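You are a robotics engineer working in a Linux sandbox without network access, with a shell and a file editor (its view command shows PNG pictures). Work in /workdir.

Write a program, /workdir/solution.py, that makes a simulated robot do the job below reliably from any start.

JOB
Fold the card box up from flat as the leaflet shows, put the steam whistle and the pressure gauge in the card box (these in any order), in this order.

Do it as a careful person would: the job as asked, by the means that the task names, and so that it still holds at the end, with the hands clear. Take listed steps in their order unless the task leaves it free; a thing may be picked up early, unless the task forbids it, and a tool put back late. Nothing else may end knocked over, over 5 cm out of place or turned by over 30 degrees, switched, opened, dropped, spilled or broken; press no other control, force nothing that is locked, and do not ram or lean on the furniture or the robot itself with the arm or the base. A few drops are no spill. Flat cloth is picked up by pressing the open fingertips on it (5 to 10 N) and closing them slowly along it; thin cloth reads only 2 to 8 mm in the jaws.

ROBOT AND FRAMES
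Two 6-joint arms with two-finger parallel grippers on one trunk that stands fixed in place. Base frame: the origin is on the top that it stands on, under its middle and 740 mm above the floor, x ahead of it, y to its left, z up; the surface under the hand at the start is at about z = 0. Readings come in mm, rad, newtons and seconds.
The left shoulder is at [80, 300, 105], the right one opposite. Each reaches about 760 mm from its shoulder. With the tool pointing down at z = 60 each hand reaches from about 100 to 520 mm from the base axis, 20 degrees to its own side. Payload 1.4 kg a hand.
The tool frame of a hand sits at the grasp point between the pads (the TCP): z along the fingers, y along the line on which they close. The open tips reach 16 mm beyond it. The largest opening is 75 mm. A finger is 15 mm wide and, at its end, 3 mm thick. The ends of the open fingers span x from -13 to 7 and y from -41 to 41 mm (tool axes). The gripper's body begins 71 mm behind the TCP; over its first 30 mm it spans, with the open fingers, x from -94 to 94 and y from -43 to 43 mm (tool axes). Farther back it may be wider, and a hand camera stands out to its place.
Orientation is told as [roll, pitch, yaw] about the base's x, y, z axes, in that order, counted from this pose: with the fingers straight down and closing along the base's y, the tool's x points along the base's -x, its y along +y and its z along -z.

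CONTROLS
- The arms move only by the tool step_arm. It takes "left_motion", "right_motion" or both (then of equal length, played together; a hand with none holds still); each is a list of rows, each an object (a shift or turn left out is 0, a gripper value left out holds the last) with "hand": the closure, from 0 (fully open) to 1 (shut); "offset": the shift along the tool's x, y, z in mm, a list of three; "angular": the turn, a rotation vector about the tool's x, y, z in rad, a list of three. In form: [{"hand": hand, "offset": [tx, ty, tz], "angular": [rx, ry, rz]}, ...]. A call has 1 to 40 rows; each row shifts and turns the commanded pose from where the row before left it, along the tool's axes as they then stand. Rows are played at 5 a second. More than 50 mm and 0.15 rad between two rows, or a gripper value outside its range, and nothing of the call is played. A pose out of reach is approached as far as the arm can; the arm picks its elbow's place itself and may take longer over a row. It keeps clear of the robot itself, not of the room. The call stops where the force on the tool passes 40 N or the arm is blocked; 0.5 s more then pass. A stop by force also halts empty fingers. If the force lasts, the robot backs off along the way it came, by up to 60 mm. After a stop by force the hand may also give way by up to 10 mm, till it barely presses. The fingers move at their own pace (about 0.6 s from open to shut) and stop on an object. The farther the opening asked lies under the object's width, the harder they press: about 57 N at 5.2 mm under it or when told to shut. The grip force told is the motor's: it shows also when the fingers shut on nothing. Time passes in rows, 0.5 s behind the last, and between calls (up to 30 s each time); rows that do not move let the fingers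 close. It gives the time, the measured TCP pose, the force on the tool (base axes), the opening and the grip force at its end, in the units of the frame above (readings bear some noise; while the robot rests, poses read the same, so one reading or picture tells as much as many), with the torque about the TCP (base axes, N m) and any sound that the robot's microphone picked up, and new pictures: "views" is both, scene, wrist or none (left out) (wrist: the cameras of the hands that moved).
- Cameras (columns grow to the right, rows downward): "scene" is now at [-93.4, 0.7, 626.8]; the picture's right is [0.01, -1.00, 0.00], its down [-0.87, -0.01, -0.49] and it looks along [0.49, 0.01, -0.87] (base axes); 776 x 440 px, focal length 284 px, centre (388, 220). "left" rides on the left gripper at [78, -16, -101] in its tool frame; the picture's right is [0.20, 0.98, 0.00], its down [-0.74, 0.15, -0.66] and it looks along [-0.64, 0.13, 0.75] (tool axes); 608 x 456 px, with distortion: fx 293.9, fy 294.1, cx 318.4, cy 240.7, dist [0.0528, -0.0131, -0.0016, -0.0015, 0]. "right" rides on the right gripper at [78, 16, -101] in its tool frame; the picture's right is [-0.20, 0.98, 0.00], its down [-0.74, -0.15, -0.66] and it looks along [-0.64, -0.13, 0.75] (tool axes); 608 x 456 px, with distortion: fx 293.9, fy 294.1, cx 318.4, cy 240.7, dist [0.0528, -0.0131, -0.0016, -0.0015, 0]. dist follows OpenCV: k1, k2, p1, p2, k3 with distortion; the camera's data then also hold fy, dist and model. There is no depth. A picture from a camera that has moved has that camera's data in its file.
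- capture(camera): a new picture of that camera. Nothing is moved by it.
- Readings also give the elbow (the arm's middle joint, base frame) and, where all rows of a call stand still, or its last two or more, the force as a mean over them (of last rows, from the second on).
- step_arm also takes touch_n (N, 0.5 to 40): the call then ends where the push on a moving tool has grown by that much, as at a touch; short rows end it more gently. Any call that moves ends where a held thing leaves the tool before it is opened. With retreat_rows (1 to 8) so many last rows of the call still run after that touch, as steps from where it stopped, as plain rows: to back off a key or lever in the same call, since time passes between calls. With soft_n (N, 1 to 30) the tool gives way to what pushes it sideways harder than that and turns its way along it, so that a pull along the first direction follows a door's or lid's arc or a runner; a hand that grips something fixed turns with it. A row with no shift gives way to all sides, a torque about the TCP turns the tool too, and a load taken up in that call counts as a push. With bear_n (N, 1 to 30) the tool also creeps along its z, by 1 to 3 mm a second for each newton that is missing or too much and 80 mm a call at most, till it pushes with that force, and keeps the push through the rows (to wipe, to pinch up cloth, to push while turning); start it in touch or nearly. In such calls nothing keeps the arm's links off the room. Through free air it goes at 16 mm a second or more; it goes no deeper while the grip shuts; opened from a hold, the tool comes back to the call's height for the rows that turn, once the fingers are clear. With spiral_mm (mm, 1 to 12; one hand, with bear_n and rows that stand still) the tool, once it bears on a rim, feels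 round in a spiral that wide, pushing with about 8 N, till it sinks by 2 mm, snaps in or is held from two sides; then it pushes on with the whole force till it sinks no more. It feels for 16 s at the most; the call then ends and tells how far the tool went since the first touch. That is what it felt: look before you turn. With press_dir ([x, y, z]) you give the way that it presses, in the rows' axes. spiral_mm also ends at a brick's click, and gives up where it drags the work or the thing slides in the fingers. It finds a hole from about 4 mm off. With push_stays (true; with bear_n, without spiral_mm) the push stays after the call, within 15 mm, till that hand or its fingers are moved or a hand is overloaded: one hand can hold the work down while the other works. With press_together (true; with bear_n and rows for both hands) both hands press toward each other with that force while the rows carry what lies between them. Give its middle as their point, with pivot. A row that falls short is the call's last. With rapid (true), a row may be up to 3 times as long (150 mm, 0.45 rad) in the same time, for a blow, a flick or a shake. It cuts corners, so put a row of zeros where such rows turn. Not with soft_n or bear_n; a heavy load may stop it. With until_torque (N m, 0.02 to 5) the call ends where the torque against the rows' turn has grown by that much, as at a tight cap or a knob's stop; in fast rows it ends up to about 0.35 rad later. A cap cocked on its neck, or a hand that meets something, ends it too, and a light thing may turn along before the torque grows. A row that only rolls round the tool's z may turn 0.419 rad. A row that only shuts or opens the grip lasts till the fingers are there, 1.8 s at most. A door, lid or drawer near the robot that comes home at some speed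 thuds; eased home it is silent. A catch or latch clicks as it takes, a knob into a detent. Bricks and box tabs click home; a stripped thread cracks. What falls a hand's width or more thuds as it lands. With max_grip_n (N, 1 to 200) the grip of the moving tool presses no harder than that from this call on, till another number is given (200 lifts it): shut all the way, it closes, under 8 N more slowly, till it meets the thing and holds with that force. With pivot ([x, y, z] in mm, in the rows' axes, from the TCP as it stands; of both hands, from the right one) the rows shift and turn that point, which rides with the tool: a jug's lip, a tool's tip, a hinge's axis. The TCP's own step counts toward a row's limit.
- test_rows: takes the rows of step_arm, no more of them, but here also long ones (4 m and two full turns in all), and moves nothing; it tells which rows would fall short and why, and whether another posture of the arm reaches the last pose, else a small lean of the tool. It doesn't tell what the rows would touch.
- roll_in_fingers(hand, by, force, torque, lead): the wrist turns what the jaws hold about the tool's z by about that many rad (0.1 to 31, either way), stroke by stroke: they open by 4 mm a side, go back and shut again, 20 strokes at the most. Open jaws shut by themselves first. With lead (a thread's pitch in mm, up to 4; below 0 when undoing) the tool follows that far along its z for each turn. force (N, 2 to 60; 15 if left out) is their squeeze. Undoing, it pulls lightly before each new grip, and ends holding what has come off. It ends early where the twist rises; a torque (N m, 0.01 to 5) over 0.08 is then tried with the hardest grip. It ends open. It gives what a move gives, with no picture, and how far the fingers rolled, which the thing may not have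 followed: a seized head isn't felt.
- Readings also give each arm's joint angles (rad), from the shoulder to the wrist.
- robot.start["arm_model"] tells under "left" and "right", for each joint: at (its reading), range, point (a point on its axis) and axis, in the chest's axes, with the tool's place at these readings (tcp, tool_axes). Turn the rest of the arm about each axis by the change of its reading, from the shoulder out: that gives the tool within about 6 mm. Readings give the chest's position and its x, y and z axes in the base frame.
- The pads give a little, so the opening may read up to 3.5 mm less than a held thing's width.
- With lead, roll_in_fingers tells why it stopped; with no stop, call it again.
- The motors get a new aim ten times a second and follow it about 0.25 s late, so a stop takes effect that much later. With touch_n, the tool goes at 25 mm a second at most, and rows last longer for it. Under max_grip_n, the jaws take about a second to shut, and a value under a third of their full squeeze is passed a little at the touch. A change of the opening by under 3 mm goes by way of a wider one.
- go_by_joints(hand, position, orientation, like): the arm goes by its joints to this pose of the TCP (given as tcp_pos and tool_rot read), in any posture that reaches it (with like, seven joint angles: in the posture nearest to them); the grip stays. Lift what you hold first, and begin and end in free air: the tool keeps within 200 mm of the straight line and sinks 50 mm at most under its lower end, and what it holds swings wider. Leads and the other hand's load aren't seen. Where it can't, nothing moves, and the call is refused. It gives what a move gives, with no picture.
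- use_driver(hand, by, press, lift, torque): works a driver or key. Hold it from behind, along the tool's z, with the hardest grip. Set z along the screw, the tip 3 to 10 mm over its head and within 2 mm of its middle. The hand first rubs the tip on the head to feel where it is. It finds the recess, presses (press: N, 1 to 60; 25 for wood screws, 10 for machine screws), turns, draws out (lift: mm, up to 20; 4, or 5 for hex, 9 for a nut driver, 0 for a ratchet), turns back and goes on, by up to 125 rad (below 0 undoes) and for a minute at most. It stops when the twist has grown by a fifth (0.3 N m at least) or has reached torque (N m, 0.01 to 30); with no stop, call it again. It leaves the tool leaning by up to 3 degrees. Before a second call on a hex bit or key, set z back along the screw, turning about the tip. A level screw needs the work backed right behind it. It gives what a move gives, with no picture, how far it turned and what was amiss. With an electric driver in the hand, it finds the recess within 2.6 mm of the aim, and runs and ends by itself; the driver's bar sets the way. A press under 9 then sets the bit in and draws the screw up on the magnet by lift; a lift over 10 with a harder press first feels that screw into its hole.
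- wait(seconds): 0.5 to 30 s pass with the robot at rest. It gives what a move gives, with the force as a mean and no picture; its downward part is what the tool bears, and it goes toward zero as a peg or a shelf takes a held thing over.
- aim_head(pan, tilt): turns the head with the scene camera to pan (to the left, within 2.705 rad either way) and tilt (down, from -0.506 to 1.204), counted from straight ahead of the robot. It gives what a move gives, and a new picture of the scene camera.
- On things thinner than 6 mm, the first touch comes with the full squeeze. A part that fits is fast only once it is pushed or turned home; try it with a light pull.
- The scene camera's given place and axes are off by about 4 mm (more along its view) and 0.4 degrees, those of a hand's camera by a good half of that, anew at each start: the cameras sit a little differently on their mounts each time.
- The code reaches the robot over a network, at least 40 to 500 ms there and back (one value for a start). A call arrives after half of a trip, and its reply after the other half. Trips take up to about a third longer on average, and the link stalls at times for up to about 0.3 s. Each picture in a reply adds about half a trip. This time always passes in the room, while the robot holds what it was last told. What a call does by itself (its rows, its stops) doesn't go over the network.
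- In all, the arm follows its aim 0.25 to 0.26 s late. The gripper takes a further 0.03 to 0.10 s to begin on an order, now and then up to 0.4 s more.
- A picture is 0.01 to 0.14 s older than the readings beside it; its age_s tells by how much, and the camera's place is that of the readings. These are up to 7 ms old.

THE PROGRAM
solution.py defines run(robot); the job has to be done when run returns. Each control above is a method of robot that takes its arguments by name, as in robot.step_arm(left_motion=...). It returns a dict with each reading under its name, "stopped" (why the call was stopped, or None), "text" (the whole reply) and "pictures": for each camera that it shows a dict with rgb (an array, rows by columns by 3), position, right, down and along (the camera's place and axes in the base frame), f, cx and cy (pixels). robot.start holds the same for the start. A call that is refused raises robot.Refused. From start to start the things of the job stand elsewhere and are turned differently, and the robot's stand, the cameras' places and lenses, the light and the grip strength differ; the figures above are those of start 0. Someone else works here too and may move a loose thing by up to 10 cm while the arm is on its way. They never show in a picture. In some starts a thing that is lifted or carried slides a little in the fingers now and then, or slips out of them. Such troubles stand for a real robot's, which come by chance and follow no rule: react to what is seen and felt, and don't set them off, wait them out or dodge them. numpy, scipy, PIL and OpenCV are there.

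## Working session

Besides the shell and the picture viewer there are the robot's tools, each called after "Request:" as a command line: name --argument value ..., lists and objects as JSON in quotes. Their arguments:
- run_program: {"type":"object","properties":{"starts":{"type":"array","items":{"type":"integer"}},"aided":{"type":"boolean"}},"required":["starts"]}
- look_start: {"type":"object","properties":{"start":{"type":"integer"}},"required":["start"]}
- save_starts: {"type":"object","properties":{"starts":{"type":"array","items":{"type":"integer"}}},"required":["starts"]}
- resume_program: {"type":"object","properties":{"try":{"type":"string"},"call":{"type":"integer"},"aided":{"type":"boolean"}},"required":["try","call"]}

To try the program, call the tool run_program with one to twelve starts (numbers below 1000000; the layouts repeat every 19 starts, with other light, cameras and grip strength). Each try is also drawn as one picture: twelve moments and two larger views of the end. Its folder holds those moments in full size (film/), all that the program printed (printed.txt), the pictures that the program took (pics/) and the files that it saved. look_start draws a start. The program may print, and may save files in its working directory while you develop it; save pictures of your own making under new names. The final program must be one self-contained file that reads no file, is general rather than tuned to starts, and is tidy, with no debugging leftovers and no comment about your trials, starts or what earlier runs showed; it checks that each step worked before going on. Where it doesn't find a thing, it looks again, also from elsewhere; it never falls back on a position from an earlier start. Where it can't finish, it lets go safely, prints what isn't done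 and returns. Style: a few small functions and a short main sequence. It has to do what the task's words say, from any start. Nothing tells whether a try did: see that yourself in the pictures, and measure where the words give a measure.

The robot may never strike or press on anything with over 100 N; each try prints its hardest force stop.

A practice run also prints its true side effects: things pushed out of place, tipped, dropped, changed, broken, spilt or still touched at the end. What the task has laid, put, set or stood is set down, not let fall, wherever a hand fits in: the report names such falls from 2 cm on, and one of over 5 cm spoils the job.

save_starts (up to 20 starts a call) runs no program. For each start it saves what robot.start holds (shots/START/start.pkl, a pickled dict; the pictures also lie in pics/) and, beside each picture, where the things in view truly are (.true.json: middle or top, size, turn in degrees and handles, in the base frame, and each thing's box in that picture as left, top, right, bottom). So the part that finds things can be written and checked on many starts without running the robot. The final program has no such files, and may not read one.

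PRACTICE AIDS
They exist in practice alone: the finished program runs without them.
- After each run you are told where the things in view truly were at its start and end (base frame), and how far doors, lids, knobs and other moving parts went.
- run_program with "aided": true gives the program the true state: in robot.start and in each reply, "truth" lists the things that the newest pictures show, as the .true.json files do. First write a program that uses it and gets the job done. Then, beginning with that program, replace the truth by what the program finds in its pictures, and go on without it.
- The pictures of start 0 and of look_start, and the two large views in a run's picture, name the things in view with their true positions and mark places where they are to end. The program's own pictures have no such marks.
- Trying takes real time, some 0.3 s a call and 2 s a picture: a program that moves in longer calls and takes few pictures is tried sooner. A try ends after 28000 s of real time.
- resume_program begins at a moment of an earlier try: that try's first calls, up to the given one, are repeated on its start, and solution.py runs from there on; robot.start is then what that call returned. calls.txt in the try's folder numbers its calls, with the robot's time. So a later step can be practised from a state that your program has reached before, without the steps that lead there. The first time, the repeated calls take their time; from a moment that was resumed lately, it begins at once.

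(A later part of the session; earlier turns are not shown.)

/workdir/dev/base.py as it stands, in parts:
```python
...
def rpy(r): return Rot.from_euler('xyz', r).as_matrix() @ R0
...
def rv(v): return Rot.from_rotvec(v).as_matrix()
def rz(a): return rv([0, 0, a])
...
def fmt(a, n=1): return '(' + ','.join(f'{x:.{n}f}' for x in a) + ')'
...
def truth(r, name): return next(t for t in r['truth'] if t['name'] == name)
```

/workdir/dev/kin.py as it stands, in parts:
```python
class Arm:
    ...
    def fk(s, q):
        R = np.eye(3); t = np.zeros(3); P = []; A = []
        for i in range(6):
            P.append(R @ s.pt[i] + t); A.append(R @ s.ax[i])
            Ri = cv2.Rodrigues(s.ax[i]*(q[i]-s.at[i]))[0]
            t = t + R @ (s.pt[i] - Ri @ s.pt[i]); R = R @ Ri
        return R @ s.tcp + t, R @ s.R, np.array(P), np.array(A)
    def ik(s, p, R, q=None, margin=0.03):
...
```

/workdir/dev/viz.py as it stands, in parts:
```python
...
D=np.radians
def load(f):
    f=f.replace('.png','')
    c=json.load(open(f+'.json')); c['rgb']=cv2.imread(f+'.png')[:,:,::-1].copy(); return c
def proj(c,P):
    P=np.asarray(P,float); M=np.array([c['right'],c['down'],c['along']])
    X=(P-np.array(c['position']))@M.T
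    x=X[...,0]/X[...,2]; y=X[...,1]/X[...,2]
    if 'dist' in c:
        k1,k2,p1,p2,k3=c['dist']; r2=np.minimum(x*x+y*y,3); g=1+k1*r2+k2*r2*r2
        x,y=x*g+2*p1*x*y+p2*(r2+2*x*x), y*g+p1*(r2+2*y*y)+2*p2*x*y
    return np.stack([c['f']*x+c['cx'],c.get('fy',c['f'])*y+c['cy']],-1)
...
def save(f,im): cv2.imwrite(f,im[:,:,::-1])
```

Request:
run_program --starts '[0,10]' --aided true

```text
start 0: the program ran to its end; ended at 144 s after 46 calls; force stops 0; side effects: none; picture: runs/007_start0/film.png
truly, at the start (base frame, mm): card box middle [286.0, -50.0, 2.0], turned -73.0 degrees; steam whistle middle [429.0, 269.0, 14.0], turned 179.0 degrees; card box inside top [290.0, -49.0, 3.0], turned -73.0 degrees; pressure gauge middle [302.0, -314.0, 12.0], turned -52.0 degrees; card box right inner wall middle [335.0, -214.0, 2.0], turned to 0.0 degrees (shut 90.0, open 0.0); card box right wall top middle [327.0, -189.0, 2.0], turned to 0.0 degrees (shut 90.0, open 0.0); card box right outer wall middle [319.0, -162.0, 2.0], turned to 0.0 degrees (shut 90.0, open 0.0); card box right back ear middle [400.0, -138.0, 2.0], turned to 0.0 degrees (shut 90.0, open 0.0); card box right front ear middle [238.0, -186.0, 2.0], turned to 0.0 degrees (shut 90.0, open 0.0); card box left back ear middle [333.0, 86.0, 2.0], turned to 0.0 degrees (shut 90.0, open 0.0); card box left inner wall middle [237.0, 115.0, 2.0], turned to 0.0 degrees (shut 90.0, open 0.0); card box left wall top middle [244.0, 89.0, 2.0], turned to 0.0 degrees (shut 90.0, open 0.0); card box back wall middle [368.0, -25.0, 2.0], turned to 0.0 degrees (shut 90.0, open 0.0); card box left outer wall middle [252.0, 63.0, 2.0], turned to 0.0 degrees (shut 90.0, open 0.0); card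 box front wall middle [204.0, -74.0, 2.0], turned to 0.0 degrees (shut 90.0, open 0.0); box leaflet middle [605.0, 37.0, 133.0], turned -88.0 degrees
truly, at the end (base frame, mm): card box middle [286.0, -50.0, 2.0], turned -73.0 degrees; steam whistle middle [429.0, 269.0, 14.0], turned 179.0 degrees; card box inside top [290.0, -49.0, 3.0], turned -73.0 degrees; pressure gauge middle [302.0, -314.0, 12.0], turned -52.0 degrees; card box right inner wall middle [335.0, -214.0, 2.0], turned to 0.0 degrees (shut 90.0, open 0.0); card box right wall top middle [327.0, -189.0, 2.0], turned to 0.0 degrees (shut 90.0, open 0.0); card box right outer wall middle [319.0, -162.0, 2.0], turned to 0.0 degrees (shut 90.0, open 0.0); card box right back ear middle [400.0, -138.0, 2.0], turned to 0.0 degrees (shut 90.0, open 0.0); card box right front ear middle [238.0, -186.0, 2.0], turned to 0.0 degrees (shut 90.0, open 0.0); card box left back ear middle [333.0, 86.0, 2.0], turned to 0.0 degrees (shut 90.0, open 0.0); card box left inner wall middle [237.0, 115.0, 2.0], turned to 0.0 degrees (shut 90.0, open 0.0); card box left wall top middle [244.0, 89.0, 2.0], turned to 0.0 degrees (shut 90.0, open 0.0); card box left outer wall middle [252.0, 63.0, 2.0], turned to 0.0 degrees (shut 90.0, open 0.0); card box back wall middle [368.0, -25.0, 2.0], turned to 0.0 degrees (shut 90.0, open 0.0); card box front wall middle [204.0, -74.0, 2.0], turned to 0.0 degrees (shut 90.0, open 0.0); box leaflet middle [605.0, 37.0, 133.0], turned -88.0 degrees
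truly, parts that move: card box right inner wall turns from 90 (shut) to 0 (open) degrees: 0 at the start, 0 to 0 on the way, 0 at the end; card box right wall top turns from 90 (shut) to 0 (open) degrees: 0 at the start, 0 to 0 on the way, 0 at the end; card box right outer wall turns from 90 (shut) to 0 (open) degrees: 0 at the start, 0 to 0 on the way, 0 at the end; card box right back ear turns from 90 (shut) to 0 (open) degrees: 0 at the start, 0 to 0 on the way, 0 at the end; card box right front ear turns from 90 (shut) to 0 (open) degrees: 0 at the start, 0 to 0 on the way, 0 at the end; card box left back ear turns from 90 (shut) to 0 (open) degrees: 0 at the start, 0 to 0 on the way, 0 at the end; card box left inner wall turns from 90 (shut) to 0 (open) degrees: 0 at the start, 0 to 0 on the way, 0 at the end; card box left wall top turns from 90 (shut) to 0 (open) degrees: 0 at the start, 0 to 0 on the way, 0 at the end
p=(47.7,-38.7,22.3) e=(-0.3,1.0,2.3) re=(-0.6,-0.0,-0.5) F=(-0.1,1.8,-0.3) w=74.5 |  box=[286, -50, 2],-73,0
[17] t=129.2 | l tip=(-61.9,-28.8,17.0) e=(0.2,-2.4,-3.4) re=(-0.3,1.1,0.7) F=(0.8,-0.9,-0.2) w=0.0 |  box=[286, -50, 2],-73,0
[18] t=131.0 | l tip=(-35.9,96.0,67.2) e=(0.3,-4.0,-2.5) re=(-0.3,0.5,-0.5) F=(-0.4,-1.1,-0.4) w=75.1 |  box=[286, -50, 2],-73,0
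[19] t=134.3 | l tip=(-45.6,66.3,32.5) e=(2.9,-0.2,5.4) re=(-0.6,-0.5,0.9) F=(0.1,-0.5,0.7) w=0.0 |  box=[286, -50, 2],-73,0
[20] t=137.9 | l tip=(-13.0,52.1,35.0) e=(-0.4,-0.1,-3.1) re=(0.7,0.4,-0.3) F=(-0.1,-2.2,-0.3) w=74.7 |  box=[286, -50, 2],-73,0
[21] t=139.5 | l tip=(-7.6,12.7,90.4) e=(0.4,1.0,1.5) re=(0.2,-0.4,0.3) F=(-0.8,0.6,0.6) w=0.0 |  box=[286, -50, 2],-73,0
[22] t=141.0 | l tip=(-9.2,-33.4,66.6) e=(1.0,0.5,5.5) re=(-0.9,0.0,-0.0) F=(-1.7,2.0,0.2) w=75.0 |  box=[286, -50, 2],-73,0
[home] t=144.0 | l tip=(109.4,343.0,111.0) e=(-1.4,-2.1,-1.4) re=(-0.7,-0.2,0.4) F=(-1.3,0.7,-0.3) w=75.0 |  box=[286, -50, 2],-73,0
............................................................................................................................................................................................................................................................................................................................................................................................................................................................................................................................................................................................................................................................................................................................................................................................................................................................................................................................................................................................................................................................................................................................................................................................................................................................................................................................................................................................................................................................................................................................................................

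start 10: the program ran to its end; ended at 141 s after 46 calls; force stops 0; side effects: none; picture: runs/007_start10/film.png
truly, at the start (base frame, mm): card box middle [266.0, -48.0, 2.0], turned 77.0 degrees; steam whistle middle [401.0, 269.0, 14.0], turned 136.0 degrees; card box inside top [262.0, -47.0, 3.0], turned 77.0 degrees; pressure gauge middle [406.0, -393.0, 12.0], turned 114.0 degrees; card box left front ear middle [322.0, -181.0, 2.0], turned to 0.0 degrees (shut 90.0, open 0.0); card box left inner wall middle [227.0, -216.0, 2.0], turned to 0.0 degrees (shut 90.0, open 0.0); card box right inner wall middle [305.0, 119.0, 2.0], turned to 0.0 degrees (shut 90.0, open 0.0); card box left wall top middle [234.0, -189.0, 2.0], turned to 0.0 degrees (shut 90.0, open 0.0); card box left outer wall middle [240.0, -163.0, 2.0], turned to 0.0 degrees (shut 90.0, open 0.0); card box right wall top middle [299.0, 93.0, 2.0], turned to 0.0 degrees (shut 90.0, open 0.0); card box front wall middle [350.0, -68.0, 2.0], turned to 0.0 degrees (shut 90.0, open 0.0); card box right front ear middle [375.0, 47.0, 2.0], turned to 0.0 degrees (shut 90.0, open 0.0); card box right outer wall middle [293.0, 66.0, 2.0], turned to 0.0 degrees (shut 90.0, open 0.0); card box right back ear middle [210.0, 84.0, 2.0], turned to 0.0 degrees (shut 90.0, open 0.0); card box left back ear middle [158.0, -143.0, 2.0], turned to 0.0 degrees (shut 90.0, open 0.0); box leaflet middle [588.0, 1.0, 133.0], turned -91.0 degrees
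truly, at the end (base frame, mm): card box middle [267.0, -52.0, 2.0], turned 77.0 degrees; steam whistle middle [345.0, 207.0, 14.0], turned 136.0 degrees; card box inside top [263.0, -51.0, 3.0], turned 77.0 degrees; pressure gauge middle [406.0, -393.0, 12.0], turned 114.0 degrees; card box left front ear middle [323.0, -184.0, 2.0], turned to 0.0 degrees (shut 90.0, open 0.0); card box left inner wall middle [228.0, -219.0, 2.0], turned to -0.0 degrees (shut 90.0, open 0.0); card box right inner wall middle [306.0, 116.0, 2.0], turned to -0.0 degrees (shut 90.0, open 0.0); card box left wall top middle [234.0, -193.0, 2.0], turned to -0.0 degrees (shut 90.0, open 0.0); card box left outer wall middle [241.0, -166.0, 2.0], turned to 0.0 degrees (shut 90.0, open 0.0); card box right wall top middle [300.0, 90.0, 2.0], turned to -0.0 degrees (shut 90.0, open 0.0); card box front wall middle [351.0, -71.0, 2.0], turned to 0.0 degrees (shut 90.0, open 0.0); card box right front ear middle [376.0, 43.0, 2.0], turned to 0.0 degrees (shut 90.0, open 0.0); card box right outer wall middle [294.0, 63.0, 2.0], turned to 0.0 degrees (shut 90.0, open 0.0); card box right back ear middle [212.0, 81.0, 2.0], turned to 0.0 degrees (shut 90.0, open 0.0); card box left back ear middle [159.0, -146.0, 2.0], turned to 0.0 degrees (shut 90.0, open 0.0); box leaflet middle [588.0, 1.0, 133.0], turned -91.0 degrees
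truly, parts that move: card box left front ear turns from 90 (shut) to 0 (open) degrees: 0 at the start, 0 to 0 on the way, 0 at the end; card box left inner wall turns from 90 (shut) to 0 (open) degrees: 0 at the start, 0 to 0 on the way, -0 at the end; card box right inner wall turns from 90 (shut) to 0 (open) degrees: 0 at the start, 0 to 0 on the way, -0 at the end; card box left wall top turns from 90 (shut) to 0 (open) degrees: 0 at the start, 0 to 0 on the way, -0 at the end; card box left outer wall turns from 90 (shut) to 0 (open) degrees: 0 at the start, 0 to 0 on the way, 0 at the end; card box right wall top turns from 90 (shut) to 0 (open) degrees: 0 at the start, 0 to 0 on the way, -0 at the end; card box front wall turns from 90 (shut) to 0 (open) degrees: 0 at the start, 0 to 0 on the way, 0 at the end; card box right front ear turns from 90 (shut) to 0 (open) degrees: 0 at the start, 0 to 0 on the way, 0 at the end
] t=121.2 | l tip=(-23.3,55.1,57.6) e=(0.4,-0.3,-0.8) re=(0.6,0.2,0.3) F=(0.1,-1.1,0.6) w=74.7 |  box=[266, -48, 2],77,0
[17] t=124.2 | l tip=(5.1,59.2,40.0) e=(-2.8,-0.1,1.3) re=(-0.5,-0.1,-0.5) F=(-2.0,2.1,-1.0) w=0.0 |  box=[266, -48, 2],77,0
[18] t=127.8 | l tip=(52.1,-36.2,22.5) e=(4.0,3.2,2.6) re=(0.5,-0.2,0.1) F=(0.8,-1.1,0.7) w=74.6 |  box=[267, -52, 2],77,0
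[19] t=130.2 | l tip=(-61.9,-25.1,17.0) e=(0.1,1.1,-3.4) re=(0.5,0.7,0.6) F=(-0.1,0.3,-0.1) w=0.0 |  box=[267, -52, 2],77,0
[20] t=132.0 | l tip=(-38.1,97.7,66.5) e=(-1.9,-2.4,-3.2) re=(0.1,0.5,-0.7) F=(0.0,-0.6,-0.3) w=74.8 |  box=[267, -52, 2],77,0
[21] t=135.2 | l tip=(-45.1,66.4,32.6) e=(3.4,-0.1,5.5) re=(-0.6,-0.6,0.8) F=(0.5,0.0,1.0) w=0.0 |  box=[267, -52, 2],77,0
[22] t=138.8 | l tip=(-12.2,52.4,35.6) e=(0.3,0.2,-2.6) re=(0.9,-0.1,-0.7) F=(0.2,-0.5,0.6) w=74.8 |  box=[267, -52, 2],77,0
[home] t=141.4 | l tip=(130.8,341.4,100.4) e=(-0.7,-1.6,2.6) re=(0.4,-0.7,0.2) F=(-2.2,-0.7,-0.4) w=74.8 |  box=[267, -52, 2],77,0
............................................................................................................................................................................................................................................................................................................................................................................................................................................................................................................................................................................................................................................................................................................................................................................................................................................................................................................................................................................................................................................................................................................................................................................................................................................................................................................................................................................................................................................................................................................................................................
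```

```bash
cd /workdir && cat > dev/fit0.py <<'EOF'
exec(open('/workdir/dev/viz.py').read())
from scipy.optimize import least_squares
from scipy.ndimage import map_coordinates
# quarter outline, x across, y along; counter-clockwise
G=np.array([109.5,90, 107.7, 105,121.5, 91,146.8, 68,64,142.7, 63,141.5, 58.5,55,193, 19.5,45.2,83.4,88.2, 196.3])
def edges(G):
    w,l,e0,e1,y1,e2,y2,e3,e4,y3,o,y4,i0,i1,y5,s0,s1,t0,t1,tab=G
    q=[((w,0),(w,l-2)),((e0,l),(e1,y1)),((e1,y1),(e2,y2)),((e2,y2),(e3,y2)),((e4,y3),(e4,l+2)),((o,98),(o,y4)),((i0,y4),(i1,y5)),((i1,y5),(45,y5)),((19,y5),(0,y5)),((41,tab),(24,tab)),
       ((s0,t0),(s0,t1)),((s0,t1),(s1,t1)),((s1,t1),(s1,t0)),((s1,t0),(s0,t0))]
    out=[]
    for sx in (1,-1):
        for sy in (1,-1):
            for a,b in q:
                a=np.array(a)*[sx,sy];b=np.array(b)*[sx,sy]
                out.append((a,b) if sx*sy>0 else (b,a))
    return np.array(out)
E0=edges(G); IDX=[];FR=[]
for i,(a,b) in enumerate(E0):
    n=max(1,int(np.linalg.norm(b-a)/5))
    for f in (np.arange(n)+.5)/n: IDX.append(i);FR.append(f)
IDX=np.array(IDX);FR=np.array(FR)[:,None]
def samples(G):
    E=edges(G)[IDX]; P=E[:,0]*(1-FR)+E[:,1]*FR; t=E[:,1]-E[:,0]; t/=np.linalg.norm(t,axis=1)[:,None]
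    z=np.zeros((len(P),1))
    return np.c_[P,z+3],np.c_[t,z],np.c_[t[:,1],-t[:,0],z]
def moved(c,x):
    R=rv(x[3:]); d=dict(c); d['position']=np.array(c['position'])+x[:3]
    for k in ('right','down','along'): d[k]=R@np.array(c[k])
    return d
def search(c,P,Tn,N,rng):
    im=c['f32']; H,W=im.shape[:2]
    uv=proj(c,P); t=proj(c,P+Tn*.5)-uv; t/=np.linalg.norm(t,axis=1)[:,None]; n=np.c_[t[:,1],-t[:,0]]
    n*=np.sign(((proj(c,P+N*.5)-uv)*n).sum(1))[:,None]
    s=np.arange(-rng-3,rng+3.01,.5); g=(uv[:,None]+s[None,:,None]*n[:,None]).astype(np.float32)
    v=sum(cv2.remap(im,g[...,0]+np.float32(k*t[:,:1]),g[...,1]+np.float32(k*t[:,1:]),cv2.INTER_LINEAR,borderValue=(np.nan,)*3) for k in (-1,0,1))/3
    r=v[...,0]; gr=(r[:,4:-8]-r[:,8:-4])/(r[:,4:-8]+20)
    ins=v[:,0:-12]; out=v[:,12:]
    card=(ins[...,0]-ins[...,1]>.06*ins[...,0])&(ins[...,0]>70)
    gr=np.nan_to_num(gr)*card; ss=s[6:-6]
    k=np.argmax(np.minimum(gr,.5)*np.exp(-.5*(ss/rng)**2)+.2*gr,1); i=np.arange(len(P))
    a=np.nan_to_num(r[:,5:-7]-r[:,7:-5])
    for _ in range(3):
        k=np.clip(k,1,len(ss)-2); k=k+(a[i,k+1]>a[i,k])*1-(a[i,k-1]>a[i,k])*1
    k=np.clip(k,1,len(ss)-2)
    den=a[i,k-1]-2*a[i,k]+a[i,k+1]; off=ss[k]+.5*np.clip(.5*(a[i,k-1]-a[i,k+1])/np.where(den<-1e-6,den,-1),-.5,.5)
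    ok=(gr[i,k]>.15)&((P-c['position'])@c['along']>20)&(uv>4).all(1)&(uv<[W-4,H-4]).all(1)
    return uv+off[:,None]*n,n,ok
def fit(c,O,B,G=G,x0=None):
    c=dict(c); c['f32']=cv2.GaussianBlur(c['rgb'].astype(np.float32),(0,0),.7)
    P,Tn,N=samples(G); P=P@B.T+O; Tn=Tn@B.T; N=N@B.T; x=np.zeros(6) if x0 is None else x0
    for rng in (35,25,15,10,6,4,3,2.5):
        m,n,ok=search(moved(c,x),P,Tn,N,rng)
        f=lambda x:np.r_[((proj(moved(c,x),P[ok])-m[ok])*n[ok]).sum(1),x[:3]/30*rng,x[3:]/.2*rng]
        x=least_squares(f,x,loss='cauchy',f_scale=rng/5,x_scale=[1,1,1,.005,.005,.005]).x
    res=((proj(moved(c,x),P)-m)*n).sum(1); ok&=np.abs(res)<1.2
    return x,m,n,ok,res,P
EOF
cat > /tmp/t4.py <<'EOF'
exec(open('/workdir/dev/fit0.py').read())
out=[];ims=[]
for run in ('007_start0','007_start10'):
    L=pickle.load(open(f'/workdir/runs/{run}/log.pkl','rb'))
    for e in L['log']:
        t=truth(e['r'],'card box'); O=np.array(t['centre'][:2]+[0.]); B=rz(D(t['yaw']+90))
        c=e['r']['pictures'][e['h']]
        x,m,n,ok,res,P=fit(c,O,B)
        print(e['h'][0],fmt(x[:3]),fmt(np.degrees(x[3:])),ok.sum(),round(res[ok].std(),2),end=' | ')
        out.append(dict(e,run=run,O=O,B=B,x=x,m=m,n=n,ok=ok))
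        im=c['rgb'].copy()
        for p,k in zip(proj(moved(c,x),P),ok): cv2.circle(im,tuple(np.clip(p,-999,9999).astype(int)),2,(0,255,0) if k else (255,0,0),-1)
        ims.append(cv2.resize(im,None,fx=.5,fy=.5,interpolation=cv2.INTER_AREA))
pickle.dump(out,open('/tmp/fits.pkl','wb'))
save('/tmp/a.png',np.vstack([np.hstack(ims[i*5:i*5+5]) for i in (0,5,10,15)]))
EOF
time python3 /tmp/t4.py
```

```text
r (-14.3,8.3,-17.0) (4.0,-3.8,-0.9) 198 0.46 | r (-9.7,8.7,-0.2) (1.0,-3.6,-0.6) 181 0.33 | r (-8.0,8.6,-10.4) (3.7,-3.1,-0.9) 224 0.48 | r (-3.1,5.6,-5.9) (1.2,-4.1,-1.0) 151 0.45 | r (-10.3,5.4,-0.3) (1.1,-4.0,-0.9) 181 0.36 | r (-9.4,7.0,-10.0) (1.5,-4.0,-0.6) 137 0.27 | r (-1.1,6.8,-1.1) (3.0,-3.7,-0.9) 127 0.41 | r (-8.9,7.2,-7.7) (0.9,-4.0,-0.7) 201 0.45 | r (-8.0,4.4,-11.5) (1.4,-4.6,-0.7) 172 0.49 | r (-8.8,6.0,-11.3) (1.9,-4.2,-1.1) 129 0.44 | r (-10.5,6.2,-11.7) (1.4,-4.1,-0.7) 227 0.53 | r (-7.4,6.0,0.2) (0.2,-3.9,-0.4) 235 0.43 | r (-11.5,7.6,-3.2) (1.4,-3.4,-0.9) 157 0.4 | r (-11.2,6.7,-4.0) (1.4,-3.7,-0.6) 117 0.34 | r (-10.3,10.1,-2.4) (2.6,-2.9,-1.1) 159 0.35 | r (-8.2,5.9,-12.0) (2.4,-4.6,-0.6) 142 0.47 | r (-9.0,6.4,3.2) (1.2,-3.5,-0.6) 181 0.34 | r (-11.5,9.2,-5.4) (2.6,-3.3,-1.1) 170 0.41 | r (-13.6,10.7,-7.0) (1.6,-3.9,-1.0) 161 0.44 | r (-5.7,6.8,-6.3) (3.5,-3.7,-0.6) 152 0.46 | r (-14.6,9.5,-8.4) (4.0,-2.2,-1.2) 144 0.4 | r (-13.7,8.6,-14.7) (3.6,-3.6,-0.7) 170 0.39 | l (1.5,-5.0,-2.7) (0.9,-0.4,-0.2) 146 0.43 | l (-0.8,-4.2,-3.8) (1.1,-1.1,-0.2) 161 0.42 | l (-0.2,-3.9,-0.7) (1.1,-0.5,0.0) 217 0.44 | l (-0.2,-3.7,0.6) (1.6,-0.4,0.0) 206 0.41 | l (-0.7,-5.2,-2.8) (1.3,-0.9,-0.1) 178 0.44 | l (1.5,-1.6,-5.5) (1.2,-1.3,0.0) 118 0.39 | l (-0.9,-1.7,-0.1) (1.5,-0.8,-0.0) 163 0.41 | l (-0.4,-3.6,-7.3) (1.3,-1.5,0.1) 174 0.52 | l (1.0,-2.8,-3.9) (1.1,-0.8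,-0.1) 130 0.42 | l (-1.3,-3.0,-1.5) (1.6,-0.6,0.1) 137 0.41 | l (0.7,-3.7,-6.5) (1.3,-1.2,0.0) 182 0.43 | l (0.9,-5.1,-4.3) (1.4,-1.2,0.4) 166 0.49 | l (0.0,-3.2,-7.2) (1.1,-1.2,-0.2) 168 0.42 | l (1.2,-3.2,-5.7) (1.1,-1.1,0.1) 138 0.35 | l (-0.5,-4.2,0.8) (1.6,-0.7,-0.3) 224 0.42 | l (2.3,1.2,-5.3) (1.2,-0.9,-0.2) 89 0.31 | l (4.0,-2.2,-6.3) (1.3,-1.2,-0.0) 157 0.39 | l (1.0,-3.7,-4.7) (1.1,-1.0,-0.3) 132 0.33 | l (1.4,-4.3,-1.8) (1.2,-0.6,-0.0) 164 0.39 | l (0.1,-2.8,-6.5) (1.2,-1.3,-0.4) 126 0.36 | l (-0.6,-4.6,-5.8) (1.2,-1.1,-0.2) 186 0.46 | l (1.7,-0.4,-7.5) (0.9,-1.4,-0.2) 153 0.42 | r (18.2,-4.6,-3.4) (-2.1,2.2,2.7) 180 0.37 | r (15.6,-16.9,0.9) (-5.3,2.0,2.7) 182 0.47 | r (6.1,-10.9,-3.3) (-2.8,2.7,2.8) 145 0.39 | r (17.6,0.7,-4.1) (-1.7,2.3,2.7) 214 0.45 | r (18.5,-9.0,2.8) (-1.9,3.2,3.3) 187 0.53 | r (3.6,-17.1,-4.0) (-4.6,3.7,2.5) 92 0.35 | r (17.8,-7.4,-0.4) (-1.4,2.2,2.7) 187 0.46 | r (8.5,-11.8,-1.4) (-2.4,2.7,3.3) 183 0.48 | r (12.6,-15.6,-0.2) (-3.1,2.2,2.9) 118 0.47 | r (10.7,-11.7,-2.0) (-2.4,1.9,3.1) 189 0.49 | r (16.4,2.2,-4.3) (-0.7,2.2,2.7) 241 0.45 | r (20.4,-5.9,-2.2) (-2.4,1.8,2.8) 173 0.45 | r (20.8,-3.2,-2.3) (-2.0,1.9,3.0) 136 0.49 | r (21.0,-12.7,-2.9) (-4.4,1.2,2.8) 181 0.35 | r (7.2,-13.2,0.1) (-3.5,2.8,3.0) 141 0.43 | r (16.4,-0.2,-5.8) (-2.4,1.8,3.0) 212 0.48 | r (21.4,-10.8,1.3) (-4.1,2.1,3.0) 137 0.33 | r (18.5,-8.6,0.0) (-3.2,1.8,3.2) 197 0.42 | r (10.7,-18.9,-0.0) (-4.6,3.3,2.6) 116 0.38 | r (25.6,-14.0,4.7) (-6.7,0.9,2.7) 158 0.47 | r (19.5,-9.7,4.4) (-5.1,2.0,3.0) 145 0.49 | r (24.2,-1.7,0.3) (-5.3,1.8,3.1) 201 0.5 | l (3.8,-0.5,3.7) (3.3,2.0,2.4) 129 0.44 | l (-2.9,6.6,4.1) (3.2,1.2,3.0) 220 0.4 | l (-0.1,12.9,0.8) (2.7,1.2,3.0) 168 0.41 | l (-1.9,1.4,4.4) (4.1,2.0,2.4) 195 0.53 | l (4.6,1.0,-0.7) (2.5,0.5,2.7) 110 0.4 | l (-2.6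,13.1,4.3) (3.8,0.9,3.0) 150 0.34 | l (2.7,-2.6,-3.8) (3.4,-0.2,2.6) 135 0.51 | l (2.8,1.7,-3.1) (3.5,0.9,3.0) 145 0.5 | l (4.6,-0.8,0.9) (2.5,2.3,2.6) 126 0.5 | l (-1.5,12.3,4.7) (3.0,-0.5,2.9) 122 0.37 | l (2.1,1.5,-3.3) (3.2,1.2,2.6) 171 0.51 | l (-1.8,4.3,0.9) (4.1,0.7,3.2) 175 0.51 | l (1.2,0.3,-2.0) (3.5,-0.4,2.4) 202 0.6 | l (2.0,0.9,-1.8) (3.9,0.5,2.3) 130 0.43 | l (2.1,2.2,-1.3) (2.9,-0.1,2.8) 173 0.55 | l (-1.8,13.4,-0.1) (3.7,1.9,2.8) 194 0.4 | l (-1.7,1.3,7.3) (3.8,-0.4,2.2) 179 0.52 | l (3.6,3.5,-4.7) (2.0,0.7,2.8) 111 0.48 | l (3.4,6.2,-4.1) (2.1,-0.6,2.8) 175 0.39 | l (2.1,2.1,-1.3) (1.9,-0.9,2.0) 131 0.46 | l (0.2,7.9,4.0) (2.4,-1.0,2.8) 156 0.39 | l (1.3,-0.3,-1.5) (3.1,0.1,2.7) 124 0.48 | 
real	0m19.577s
user	0m18.365s
sys	0m1.066s
```

View /tmp/a.png

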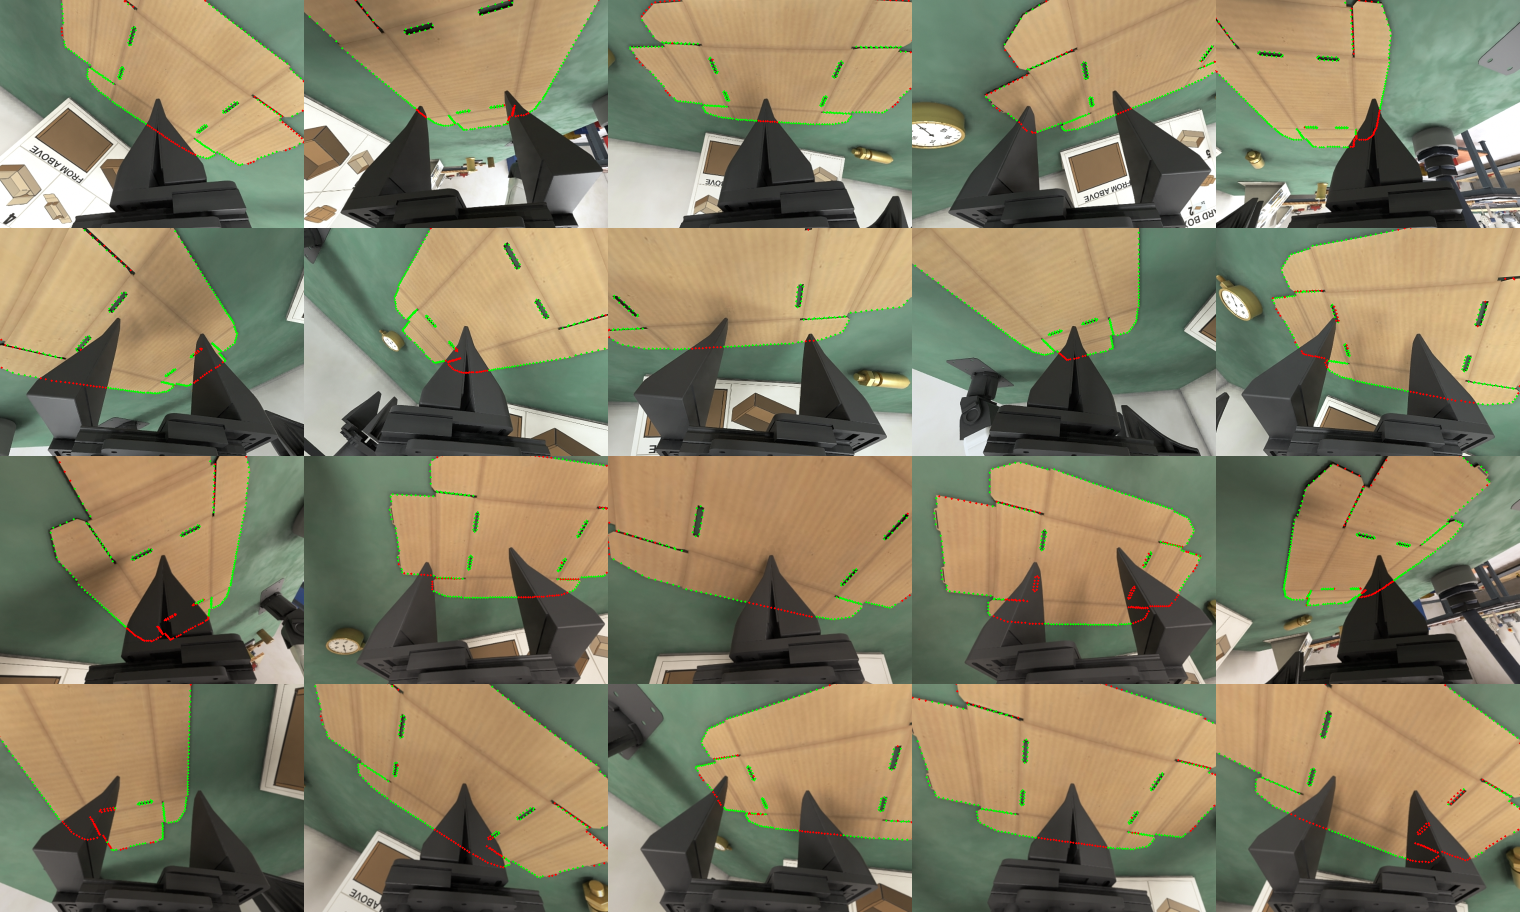

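```bash
cd /workdir && cat > /tmp/t5.py <<'EOF'
exec(open('/workdir/dev/fit0.py').read())
F=pickle.load(open('/tmp/fits.pkl','rb'))
def resid(e,G,x):
    P=samples(G)[0][e['ok']]@e['B'].T+e['O']; c=e['r']['pictures'][e['h']]
    return ((proj(moved(c,x),P)-e['m'][e['ok']])*e['n'][e['ok']]).sum(1)
for it in range(3):
    H=np.eye(len(G))*.5; g=np.zeros(len(G)); H[0,0]=1e9
    for e in F:
        r=resid(e,G,e['x']); w=1/np.sqrt(1+(r/.7)**2)
        Jx=np.array([(resid(e,G,e['x']+d*1e-4)-r)/1e-4 for d in np.eye(6)]).T*w[:,None]
        Jg=np.array([(resid(e,G+d*1e-3,e['x'])-r)/1e-3 for d in np.eye(len(G))]).T*w[:,None]
        Q=np.eye(len(r))-Jx@np.linalg.pinv(Jx); H+=Jg.T@Q@Jg; g+=Jg.T@Q@(r*w)
    G=G-np.linalg.solve(H,g); print(np.round(G,1).tolist())
    tot=[];cnt=0
    for e in F:
        e['x'],e['m'],e['n'],e['ok'],res,P=fit(e['r']['pictures'][e['h']],e['O'],e['B'],G,e['x']); tot+=list(res[e['ok']])
    print(np.std(tot),len(tot))
pickle.dump(F,open('/tmp/fits2.pkl','wb'))
EOF
python3 /tmp/t5.py
cat > /tmp/t6.py <<'EOF'
exec(open('/workdir/dev/fit0.py').read())
F=pickle.load(open('/tmp/fits2.pkl','rb'))
np.set_printoptions(precision=2,suppress=True,linewidth=200)
for run in ('007_start0','007_start10'):
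  st=pickle.load(open(f'/workdir/runs/{run}/log.pkl','rb'))['start']
  for h in ('right','left'):
    A=Arm(st,h); rows=[]
    for e in F:
        if e['run']!=run or e['h']!=h: continue
        r=e['r']; q=np.array(r[h+'_joint angles'])[[0,1,3,4,5,6]]; c=r['pictures'][h]
        p,R,P,Ax=A.fk(q); J=np.r_[np.cross(Ax,c['position']-P).T,Ax.T]
        dq=np.linalg.solve(J,e['x'])
        qc,_=A.ik(*e['cmd'],q,0)
        com=p+R@[-40,0,-110]; tau=(np.cross(com-P,[0,0,-1])*Ax).sum(1)
        rows.append(np.r_[np.degrees(dq),tau,np.degrees(qc-q)])
    rows=np.array(rows)
    print(run,h,'mean',rows[:,:6].mean(0),'sd',rows[:,:6].std(0),'lag sd',rows[:,12:].std(0),'lag mean',rows[:,12:].mean(0))
    if h=='right' and run.endswith('t0'): print(rows)
EOF
python3 /tmp/t6.py
```

```text
[109.5, 90.0, 107.5, 105.4, 122.2, 91.6, 147.4, 68.0, 64.9, 142.7, 63.0, 141.5, 59.0, 55.9, 194.2, 19.5, 45.2, 84.4, 89.0, 197.3]
0.20812780844879128 15391
[109.5, 90.0, 107.5, 105.4, 122.4, 91.6, 147.5, 68.0, 64.9, 142.7, 63.0, 141.5, 59.1, 55.9, 194.3, 19.5, 45.2, 84.5, 89.1, 197.4]
0.20430810350776324 15394
[109.5, 90.0, 107.5, 105.4, 122.4, 91.6, 147.5, 68.0, 64.9, 142.7, 63.0, 141.5, 59.1, 55.9, 194.3, 19.5, 45.2, 84.5, 89.1, 197.4]
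0.20441141462163068 15395
007_start0 right mean [ 2.02 -3.05  3.59 -5.04  0.94  2.89] sd [0.56 0.68 0.87 0.9  0.31 0.61] lag sd [0.24 0.52 0.56 0.39 0.53 0.4 ] lag mean [-0.08 -0.03  0.13 -0.1  -0.04  0.07]
[[  2.31  -1.97   3.22  -5.13   0.51   3.44   0.   322.15 227.91 -24.06 -18.93   1.43   0.03   0.59  -0.57   0.37   0.58   0.2 ]
 [  2.26  -3.54   3.97  -5.38   1.1    3.04   0.   293.31 258.3   11.96  21.18  -0.12  -0.03   0.53   0.04   0.22  -0.48  -0.2 ]
 [  2.32  -2.3    2.79  -4.36   0.91   3.31   0.   284.1  257.48   6.12 -12.6    0.78   0.38   0.57  -0.63   0.57   0.58   0.73]
 [  0.86  -3.35   2.61  -3.69   0.65   1.6    0.   221.25 280.66  38.42  11.08  -0.96  -0.4   -0.42   0.58  -0.5   -0.82  -0.53]
 [  2.52  -3.93   3.34  -4.42   0.79   3.6    0.   199.26 243.4   -7.74  13.17  -0.2    0.15   0.03  -0.56   0.18   0.33  -0.47]
 [  1.71  -2.92   3.93  -5.45   0.59   2.38   0.   288.83 224.02 -14.98   4.36  -0.57  -0.35   0.52  -0.41  -0.47   0.48   0.47]
 [  1.22  -3.25   2.81  -3.83   0.73   2.07   0.   248.66 276.58  28.83 -17.26   0.15   0.03  -0.57   0.53   0.34   0.27   0.48]
 [  1.7   -3.22   4.18  -5.88   0.78   2.66   0.   291.18 223.82 -18.21  16.8   -1.36  -0.25   0.63  -0.66   0.3   -0.6   -0.34]
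 [  1.27  -3.3    3.35  -4.67   0.73   2.01   0.   242.07 253.94   2.94  12.41  -0.79   0.01  -0.68   0.68  -0.17   0.25   0.35]
 [  1.27  -2.9    4.56  -6.05   0.85   2.32   0.   359.26 243.47   1.45   9.73  -0.65   0.14   0.36  -0.28  -0.8    0.59  -0.46]
 [  1.76  -3.15   3.96  -5.65   0.91   2.52   0.   283.61 241.02  -5.89  20.2   -1.24  -0.5   -0.84   0.97   0.11  -0.61   0.3 ]
 [  1.76  -3.78   4.15  -5.2    0.82   2.5    0.   263.91 228.63 -16.98  20.7   -0.35  -0.36  -0.55   0.44  -0.02  -0.61  -0.2 ]
 [  2.2   -3.57   5.16  -6.39   1.02   3.22   0.   350.32 249.7   -2.31  17.25  -0.66   0.08   0.38  -0.39  -0.     0.66   0.18]
 [  2.39  -3.43   4.86  -6.75   0.87   3.51   0.   323.05 220.72 -20.8   21.46  -1.22  -0.18   0.26   1.02  -0.71  -0.87  -0.46]
 [  2.84  -2.9    2.33  -3.91   1.77   3.47   0.   243.6  290.86  53.35   7.89   0.36   0.03  -0.85   0.88  -0.66   0.32   0.13]
 [  1.61  -3.35   4.94  -6.14   0.78   2.28   0.   336.96 237.56 -13.93  -2.75   0.53  -0.32   0.13   0.    -0.3   -0.26   0.37]
 [  2.9   -4.26   3.02  -4.01   1.42   3.73   0.   197.28 269.72  27.07  20.4    0.94  -0.25  -0.72   0.81   0.05  -0.55  -0.24]
 [  2.28  -2.54   3.04  -4.72   1.18   3.15   0.   295.14 267.21  28.94  -0.57   0.51   0.08   0.41  -0.5    0.27   0.38   0.37]
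 [  2.34  -3.11   3.82  -5.49   1.08   3.05   0.   308.83 261.56   9.8   15.49  -0.9   -0.26  -0.1   -0.08   0.02  -0.47   0.27]
 [  1.66  -2.81   3.4   -4.75   0.69   2.61   0.   278.   236.71  -4.81 -15.87   0.85   0.23   0.02   0.43  -0.04   0.7    0.67]
 [  2.95  -1.1    1.63  -3.59   1.57   3.95   0.   302.24 271.42  27.63 -22.01   1.73   0.23  -0.67   0.51  -0.61  -0.3   -0.54]
 [  2.36  -2.38   3.97  -5.48   0.84   3.13   0.   363.08 244.93  -7.25 -12.33   0.9   -0.25   0.3   -0.07  -0.29  -0.39   0.35]]
007_start0 left mean [ 0.47  0.76 -0.44  0.01  1.36  0.05] sd [0.28 0.33 0.35 0.38 0.21 0.3 ] lag sd [0.22 0.64 0.56 0.49 0.48 0.48] lag mean [ 0.13 -0.02 -0.06  0.13  0.12 -0.14]
007_start10 right mean [-2.75  3.55 -2.36  3.26 -0.01 -5.97] sd [0.88 1.02 1.18 1.03 0.54 0.88] lag sd [0.34 0.57 0.63 0.41 0.47 0.52] lag mean [-0.03  0.15 -0.06 -0.02  0.02  0.19]
007_start10 left mean [-0.76  0.71 -0.8   3.11  1.59  1.77] sd [0.35 0.33 0.59 0.51 0.3  0.29] lag sd [0.32 0.68 0.64 0.43 0.42 0.41] lag mean [ 0.03 -0.15 -0.02  0.02 -0.08 -0.  ]
```

```bash
cd /workdir && cat > /tmp/t6.py <<'EOF'
exec(open('/workdir/dev/fit0.py').read())
F=pickle.load(open('/tmp/fits2.pkl','rb'))
np.set_printoptions(precision=2,suppress=True,linewidth=200)
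def skew(v): return np.array([[0,-v[2],v[1]],[v[2],0,-v[0]],[-v[1],v[0],0]])
for run in ('007_start0','007_start10'):
  st=pickle.load(open(f'/workdir/runs/{run}/log.pkl','rb'))['start']
  for h in ('right','left'):
    A=Arm(st,h); blocks={k:[] for k in ('q','tool','rot','sag','lag','base','scale','gain','sign')}; y=[]
    for e in F:
        if e['run']!=run or e['h']!=h: continue
        r=e['r']; q=np.array(r[h+'_joint angles'])[[0,1,3,4,5,6]]; c=r['pictures'][h]
        p,R,P,Ax=A.fk(q); p=np.array(r[h+'_tcp_pos'])+R[:,2]*16; W=np.r_[1,1,1,100,100,100][:,None]
        J=np.r_[np.cross(Ax,p-P).T,Ax.T]*W
        x=e['x']; y.append(np.r_[x[:3]+(rv(x[3:])-np.eye(3))@(p-c['position']),x[3:]*100])
        qc,_=A.ik(*e['cmd'],q,0)
        com=p+R@[-40,0,-126]; tau=(np.cross(com-P,[0,0,-1])*Ax).sum(1)
        blocks['q'].append(J*np.pi/180)
        T=np.zeros((6,6));T[:3,:3]=R;T[3:,3:]=R*100*np.pi/180
        blocks['tool'].append(T[:,:3]);blocks['rot'].append(T[:,3:])
        blocks['sag'].append((J*tau/100*np.pi/180)[:,1:5]); blocks['sign'].append((J*np.tanh(tau/5)*np.pi/180)[:,3:5])
        blocks['lag'].append(J*(qc-q))
        blocks['gain'].append(J*(q-A.at)*np.pi/180)
        Bs=np.zeros((6,6));Bs[:3,:3]=np.eye(3);Bs[:3,3:]=-skew(p-e['O'])*np.pi/180;Bs[3:,3:]=np.eye(3)*100*np.pi/180
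        blocks['base'].append(Bs)
        blocks['scale'].append(np.r_[(c['position']-e['O'])/100,0,0,0][:,None])
    y=np.concatenate(y); print(run,h,'raw tip err mean',y.reshape(-1,6).mean(0),'sd',y.reshape(-1,6).std(0))
    for use in (('q',),('base',),('base','tool','rot'),('q','tool','rot'),('q','tool','rot','scale'),('q','tool','rot','scale','sag'),('q','tool','rot','scale','lag'),('q','tool','rot','scale','gain'),('q','tool','rot','scale','lag','sag','sign','gain')):
        M=np.hstack([np.vstack(blocks[k]) for k in use]); s=np.linalg.solve(M.T@M+.02*np.eye(M.shape[1]),M.T@y)
        print('  ','+'.join(use),(y-M@s).reshape(-1,6).std(0), s if len(use)==4 or len(use)>6 and run.endswith('t0') else '')
EOF
python3 /tmp/t6.py
```

```text
007_start0 right raw tip err mean [-2.52  9.45 -1.74  3.69 -6.22 -1.32] sd [3.13 2.88 3.5  1.83 0.85 0.31]
   q [1.37 2.33 3.06 0.44 0.53 0.23] 
   base [3.27 3.13 4.13 1.83 0.85 0.31] 
   base+tool+rot [1.98 2.1  3.64 1.3  1.42 0.5 ] 
   q+tool+rot [1.23 1.78 2.88 0.67 0.62 0.3 ] 
   q+tool+rot+scale [1.06 1.5  2.84 0.7  0.55 0.31] [ 1.93 -2.32  3.75 -5.28  0.52  1.04 -4.36  0.38  0.31  0.49 -0.2   1.58  2.21]
   q+tool+rot+scale+sag [0.81 1.27 0.6  0.9  0.61 0.36] 
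   q+tool+rot+scale+lag [1.05 1.33 2.32 0.83 0.53 0.38] 
   q+tool+rot+scale+gain [0.93 0.97 0.46 0.84 0.54 0.36] 
   q+tool+rot+scale+lag+sag+sign+gain [0.65 0.86 0.43 0.69 0.57 0.45] [ 1.52 -6.7   8.17 -5.27  0.54  1.57 -6.19 -0.44  2.48  0.39 -0.34  1.14  2.56 -0.4  -0.02 -0.06 -0.04 -0.    0.24  1.14 -1.32  3.15 -5.2  -0.08  0.03  0.61 -1.34 -1.15  0.35 -3.62  0.02]
007_start0 left raw tip err mean [ 1.79 -0.42 -3.23  1.9  -1.53 -0.23] sd [1.35 0.85 1.   0.35 0.33 0.32]
   q [1.51 0.87 0.72 0.45 0.43 0.34] 
   base [1.19 0.74 0.49 0.35 0.33 0.32] 
   base+tool+rot [0.77 0.6  0.42 0.26 0.31 0.32] 
   q+tool+rot [1.   0.81 0.73 0.46 0.31 0.36] 
   q+tool+rot+scale [0.97 0.63 0.77 0.45 0.32 0.36] [ 0.27  0.46 -0.26  0.26  1.13  0.14 -0.71 -0.81  0.24  0.06 -0.15  0.31 -0.76]
   q+tool+rot+scale+sag [0.97 0.52 0.74 0.39 0.33 0.36] 
   q+tool+rot+scale+lag [0.6  0.46 0.75 0.44 0.28 0.26] 
   q+tool+rot+scale+gain [0.76 0.65 0.74 0.44 0.23 0.28] 
   q+tool+rot+scale+lag+sag+sign+gain [0.5  0.38 0.68 0.43 0.2  0.24] [ 0.75 -0.66  0.29  0.25  1.22  0.41 -1.43 -0.63  0.82  0.17 -0.2   0.5  -0.43 -0.61 -0.04  0.06  0.11 -0.09  0.05  0.32 -0.29  0.43  1.81  0.22 -0.14 -0.35 -0.14  0.34  0.28  0.09 -0.07]
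007_start10 right raw tip err mean [  9.07 -14.06  -5.    -5.44   4.     5.11] sd [4.89 5.26 3.01 2.62 1.18 0.35]
   q [2.33 3.55 3.21 0.95 1.02 0.3 ] 
   base [5.87 5.33 3.98 2.62 1.18 0.35] 
   base+tool+rot [2.36 3.33 3.97 1.48 1.52 0.43] 
   q+tool+rot [1.38 3.24 2.97 0.68 1.05 0.34] 
   q+tool+rot+scale [1.26 2.94 2.86 0.71 0.94 0.35] [-2.65  2.08 -2.38  4.15  0.12 -2.22  3.92 -4.49  0.74 -0.39  0.4  -3.45 -3.07]
   q+tool+rot+scale+sag [0.87 2.36 1.23 1.28 0.6  0.35] 
   q+tool+rot+scale+lag [1.31 2.39 2.4  0.99 0.73 0.36] 
   q+tool+rot+scale+gain [1.54 1.94 1.11 1.29 0.65 0.38] 
   q+tool+rot+scale+lag+sag+sign+gain [1.23 1.67 0.98 0.99 0.61 0.49] 
007_start10 left raw tip err mean [ 1.9  12.85 -1.76  5.47  1.18  4.68] sd [1.62 3.07 2.71 1.06 1.69 0.52]
   q [1.38 2.39 0.83 0.49 0.46 0.35] 
   base [2.17 3.43 2.95 1.06 1.69 0.52] 
   base+tool+rot [1.69 1.47 2.65 0.5  1.18 0.6 ] 
   q+tool+rot [1.36 1.39 0.7  0.54 0.57 0.34] 
   q+tool+rot+scale [1.37 1.31 0.7  0.55 0.58 0.34] [-0.77  0.82 -0.38  2.35  1.92  1.11  2.68 -1.95 -3.83  0.19  0.24 -0.72 -0.55]
   q+tool+rot+scale+sag [1.12 1.22 0.57 0.61 0.33 0.34] 
   q+tool+rot+scale+lag [1.22 1.12 0.63 0.63 0.5  0.24] 
   q+tool+rot+scale+gain [1.06 1.24 0.66 0.7  0.25 0.32] 
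   q+tool+rot+scale+lag+sag+sign+gain [0.78 1.13 0.54 0.52 0.31 0.31] 
```

```bash
cd /workdir && cat > /tmp/t7.py <<'EOF'
exec(open('/workdir/dev/fit0.py').read())
np.set_printoptions(precision=2,suppress=True,linewidth=200)
rows=[]
for h in ('left','right'):
  for k in (0,1):
    t=[]
    for s in (0,1,2,3,4,5,6,7,8,9,10,11):
        st=pickle.load(open(f'/workdir/shots/{s}/start.pkl','rb')); c=st['pictures'][h]
        p=np.array(st[h+'_tcp_pos']); R=rpy(st[h+'_tool_rot'])
        if k==0 and s<4: print(h,s,R.T@(c['position']-p),R.T@c['along'],R.T@c['right'],c['f'],c['cx'],c['cy'],c['dist'],st[h+'_width'])
        y=(2*k-1)
        Q=np.array([[7,37.5*y,14],[7,40.5*y,14],[-4,37.5*y,14],[7,37.5*y,0]])@R.T+p; uv=proj(c,Q)
        x0,y0=(uv[0]-[16,16]).astype(int); im=cv2.resize(c['rgb'][y0:y0+44,x0:x0+32],None,fx=4,fy=4,interpolation=cv2.INTER_CUBIC)
        for u in uv: cv2.circle(im,tuple(((u-[x0,y0]+.5)*4).astype(int)),2,(255,0,0),-1)
        t.append(im)
    rows.append(np.hstack(t))
save('/tmp/a.png',np.vstack(rows))
EOF
python3 /tmp/t7.py
```

```text
left 0 [ 78.23 -16.04 -99.51] [-0.64  0.13  0.75] [0.2  0.98 0.  ] 293.9 318.4 240.7 [ 0.05 -0.01 -0.   -0.    0.  ] 74.9
left 1 [ 77.6 -15.9 -99.7] [-0.64  0.13  0.75] [0.2  0.98 0.  ] 293.9 318.4 240.7 [ 0.05 -0.01 -0.   -0.    0.  ] 75.1
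left 2 [ 77.9  -16.7  -99.75] [-0.64  0.13  0.75] [ 0.2   0.98 -0.  ] 293.9 318.4 240.7 [ 0.05 -0.01 -0.   -0.    0.  ] 74.8
left 3 [ 78.23 -16.44 -99.87] [-0.64  0.13  0.76] [ 0.2   0.98 -0.  ] 293.9 318.4 240.7 [ 0.05 -0.01 -0.   -0.    0.  ] 75.1
right 0 [  77.42   17.01 -100.88] [-0.64 -0.13  0.75] [-0.2   0.98  0.  ] 293.9 318.4 240.7 [ 0.05 -0.01 -0.   -0.    0.  ] 74.9
right 1 [  77.42   16.   -100.48] [-0.64 -0.13  0.75] [-0.2   0.98  0.  ] 293.9 318.4 240.7 [ 0.05 -0.01 -0.   -0.    0.  ] 75.0
right 2 [  78.51   15.33 -100.62] [-0.64 -0.13  0.75] [-0.2   0.98 -0.  ] 293.9 318.4 240.7 [ 0.05 -0.01 -0.   -0.    0.  ] 75.0
right 3 [  78.95   16.24 -100.71] [-0.64 -0.13  0.75] [-0.2   0.98 -0.  ] 293.9 318.4 240.7 [ 0.05 -0.01 -0.   -0.    0.  ] 75.0
```

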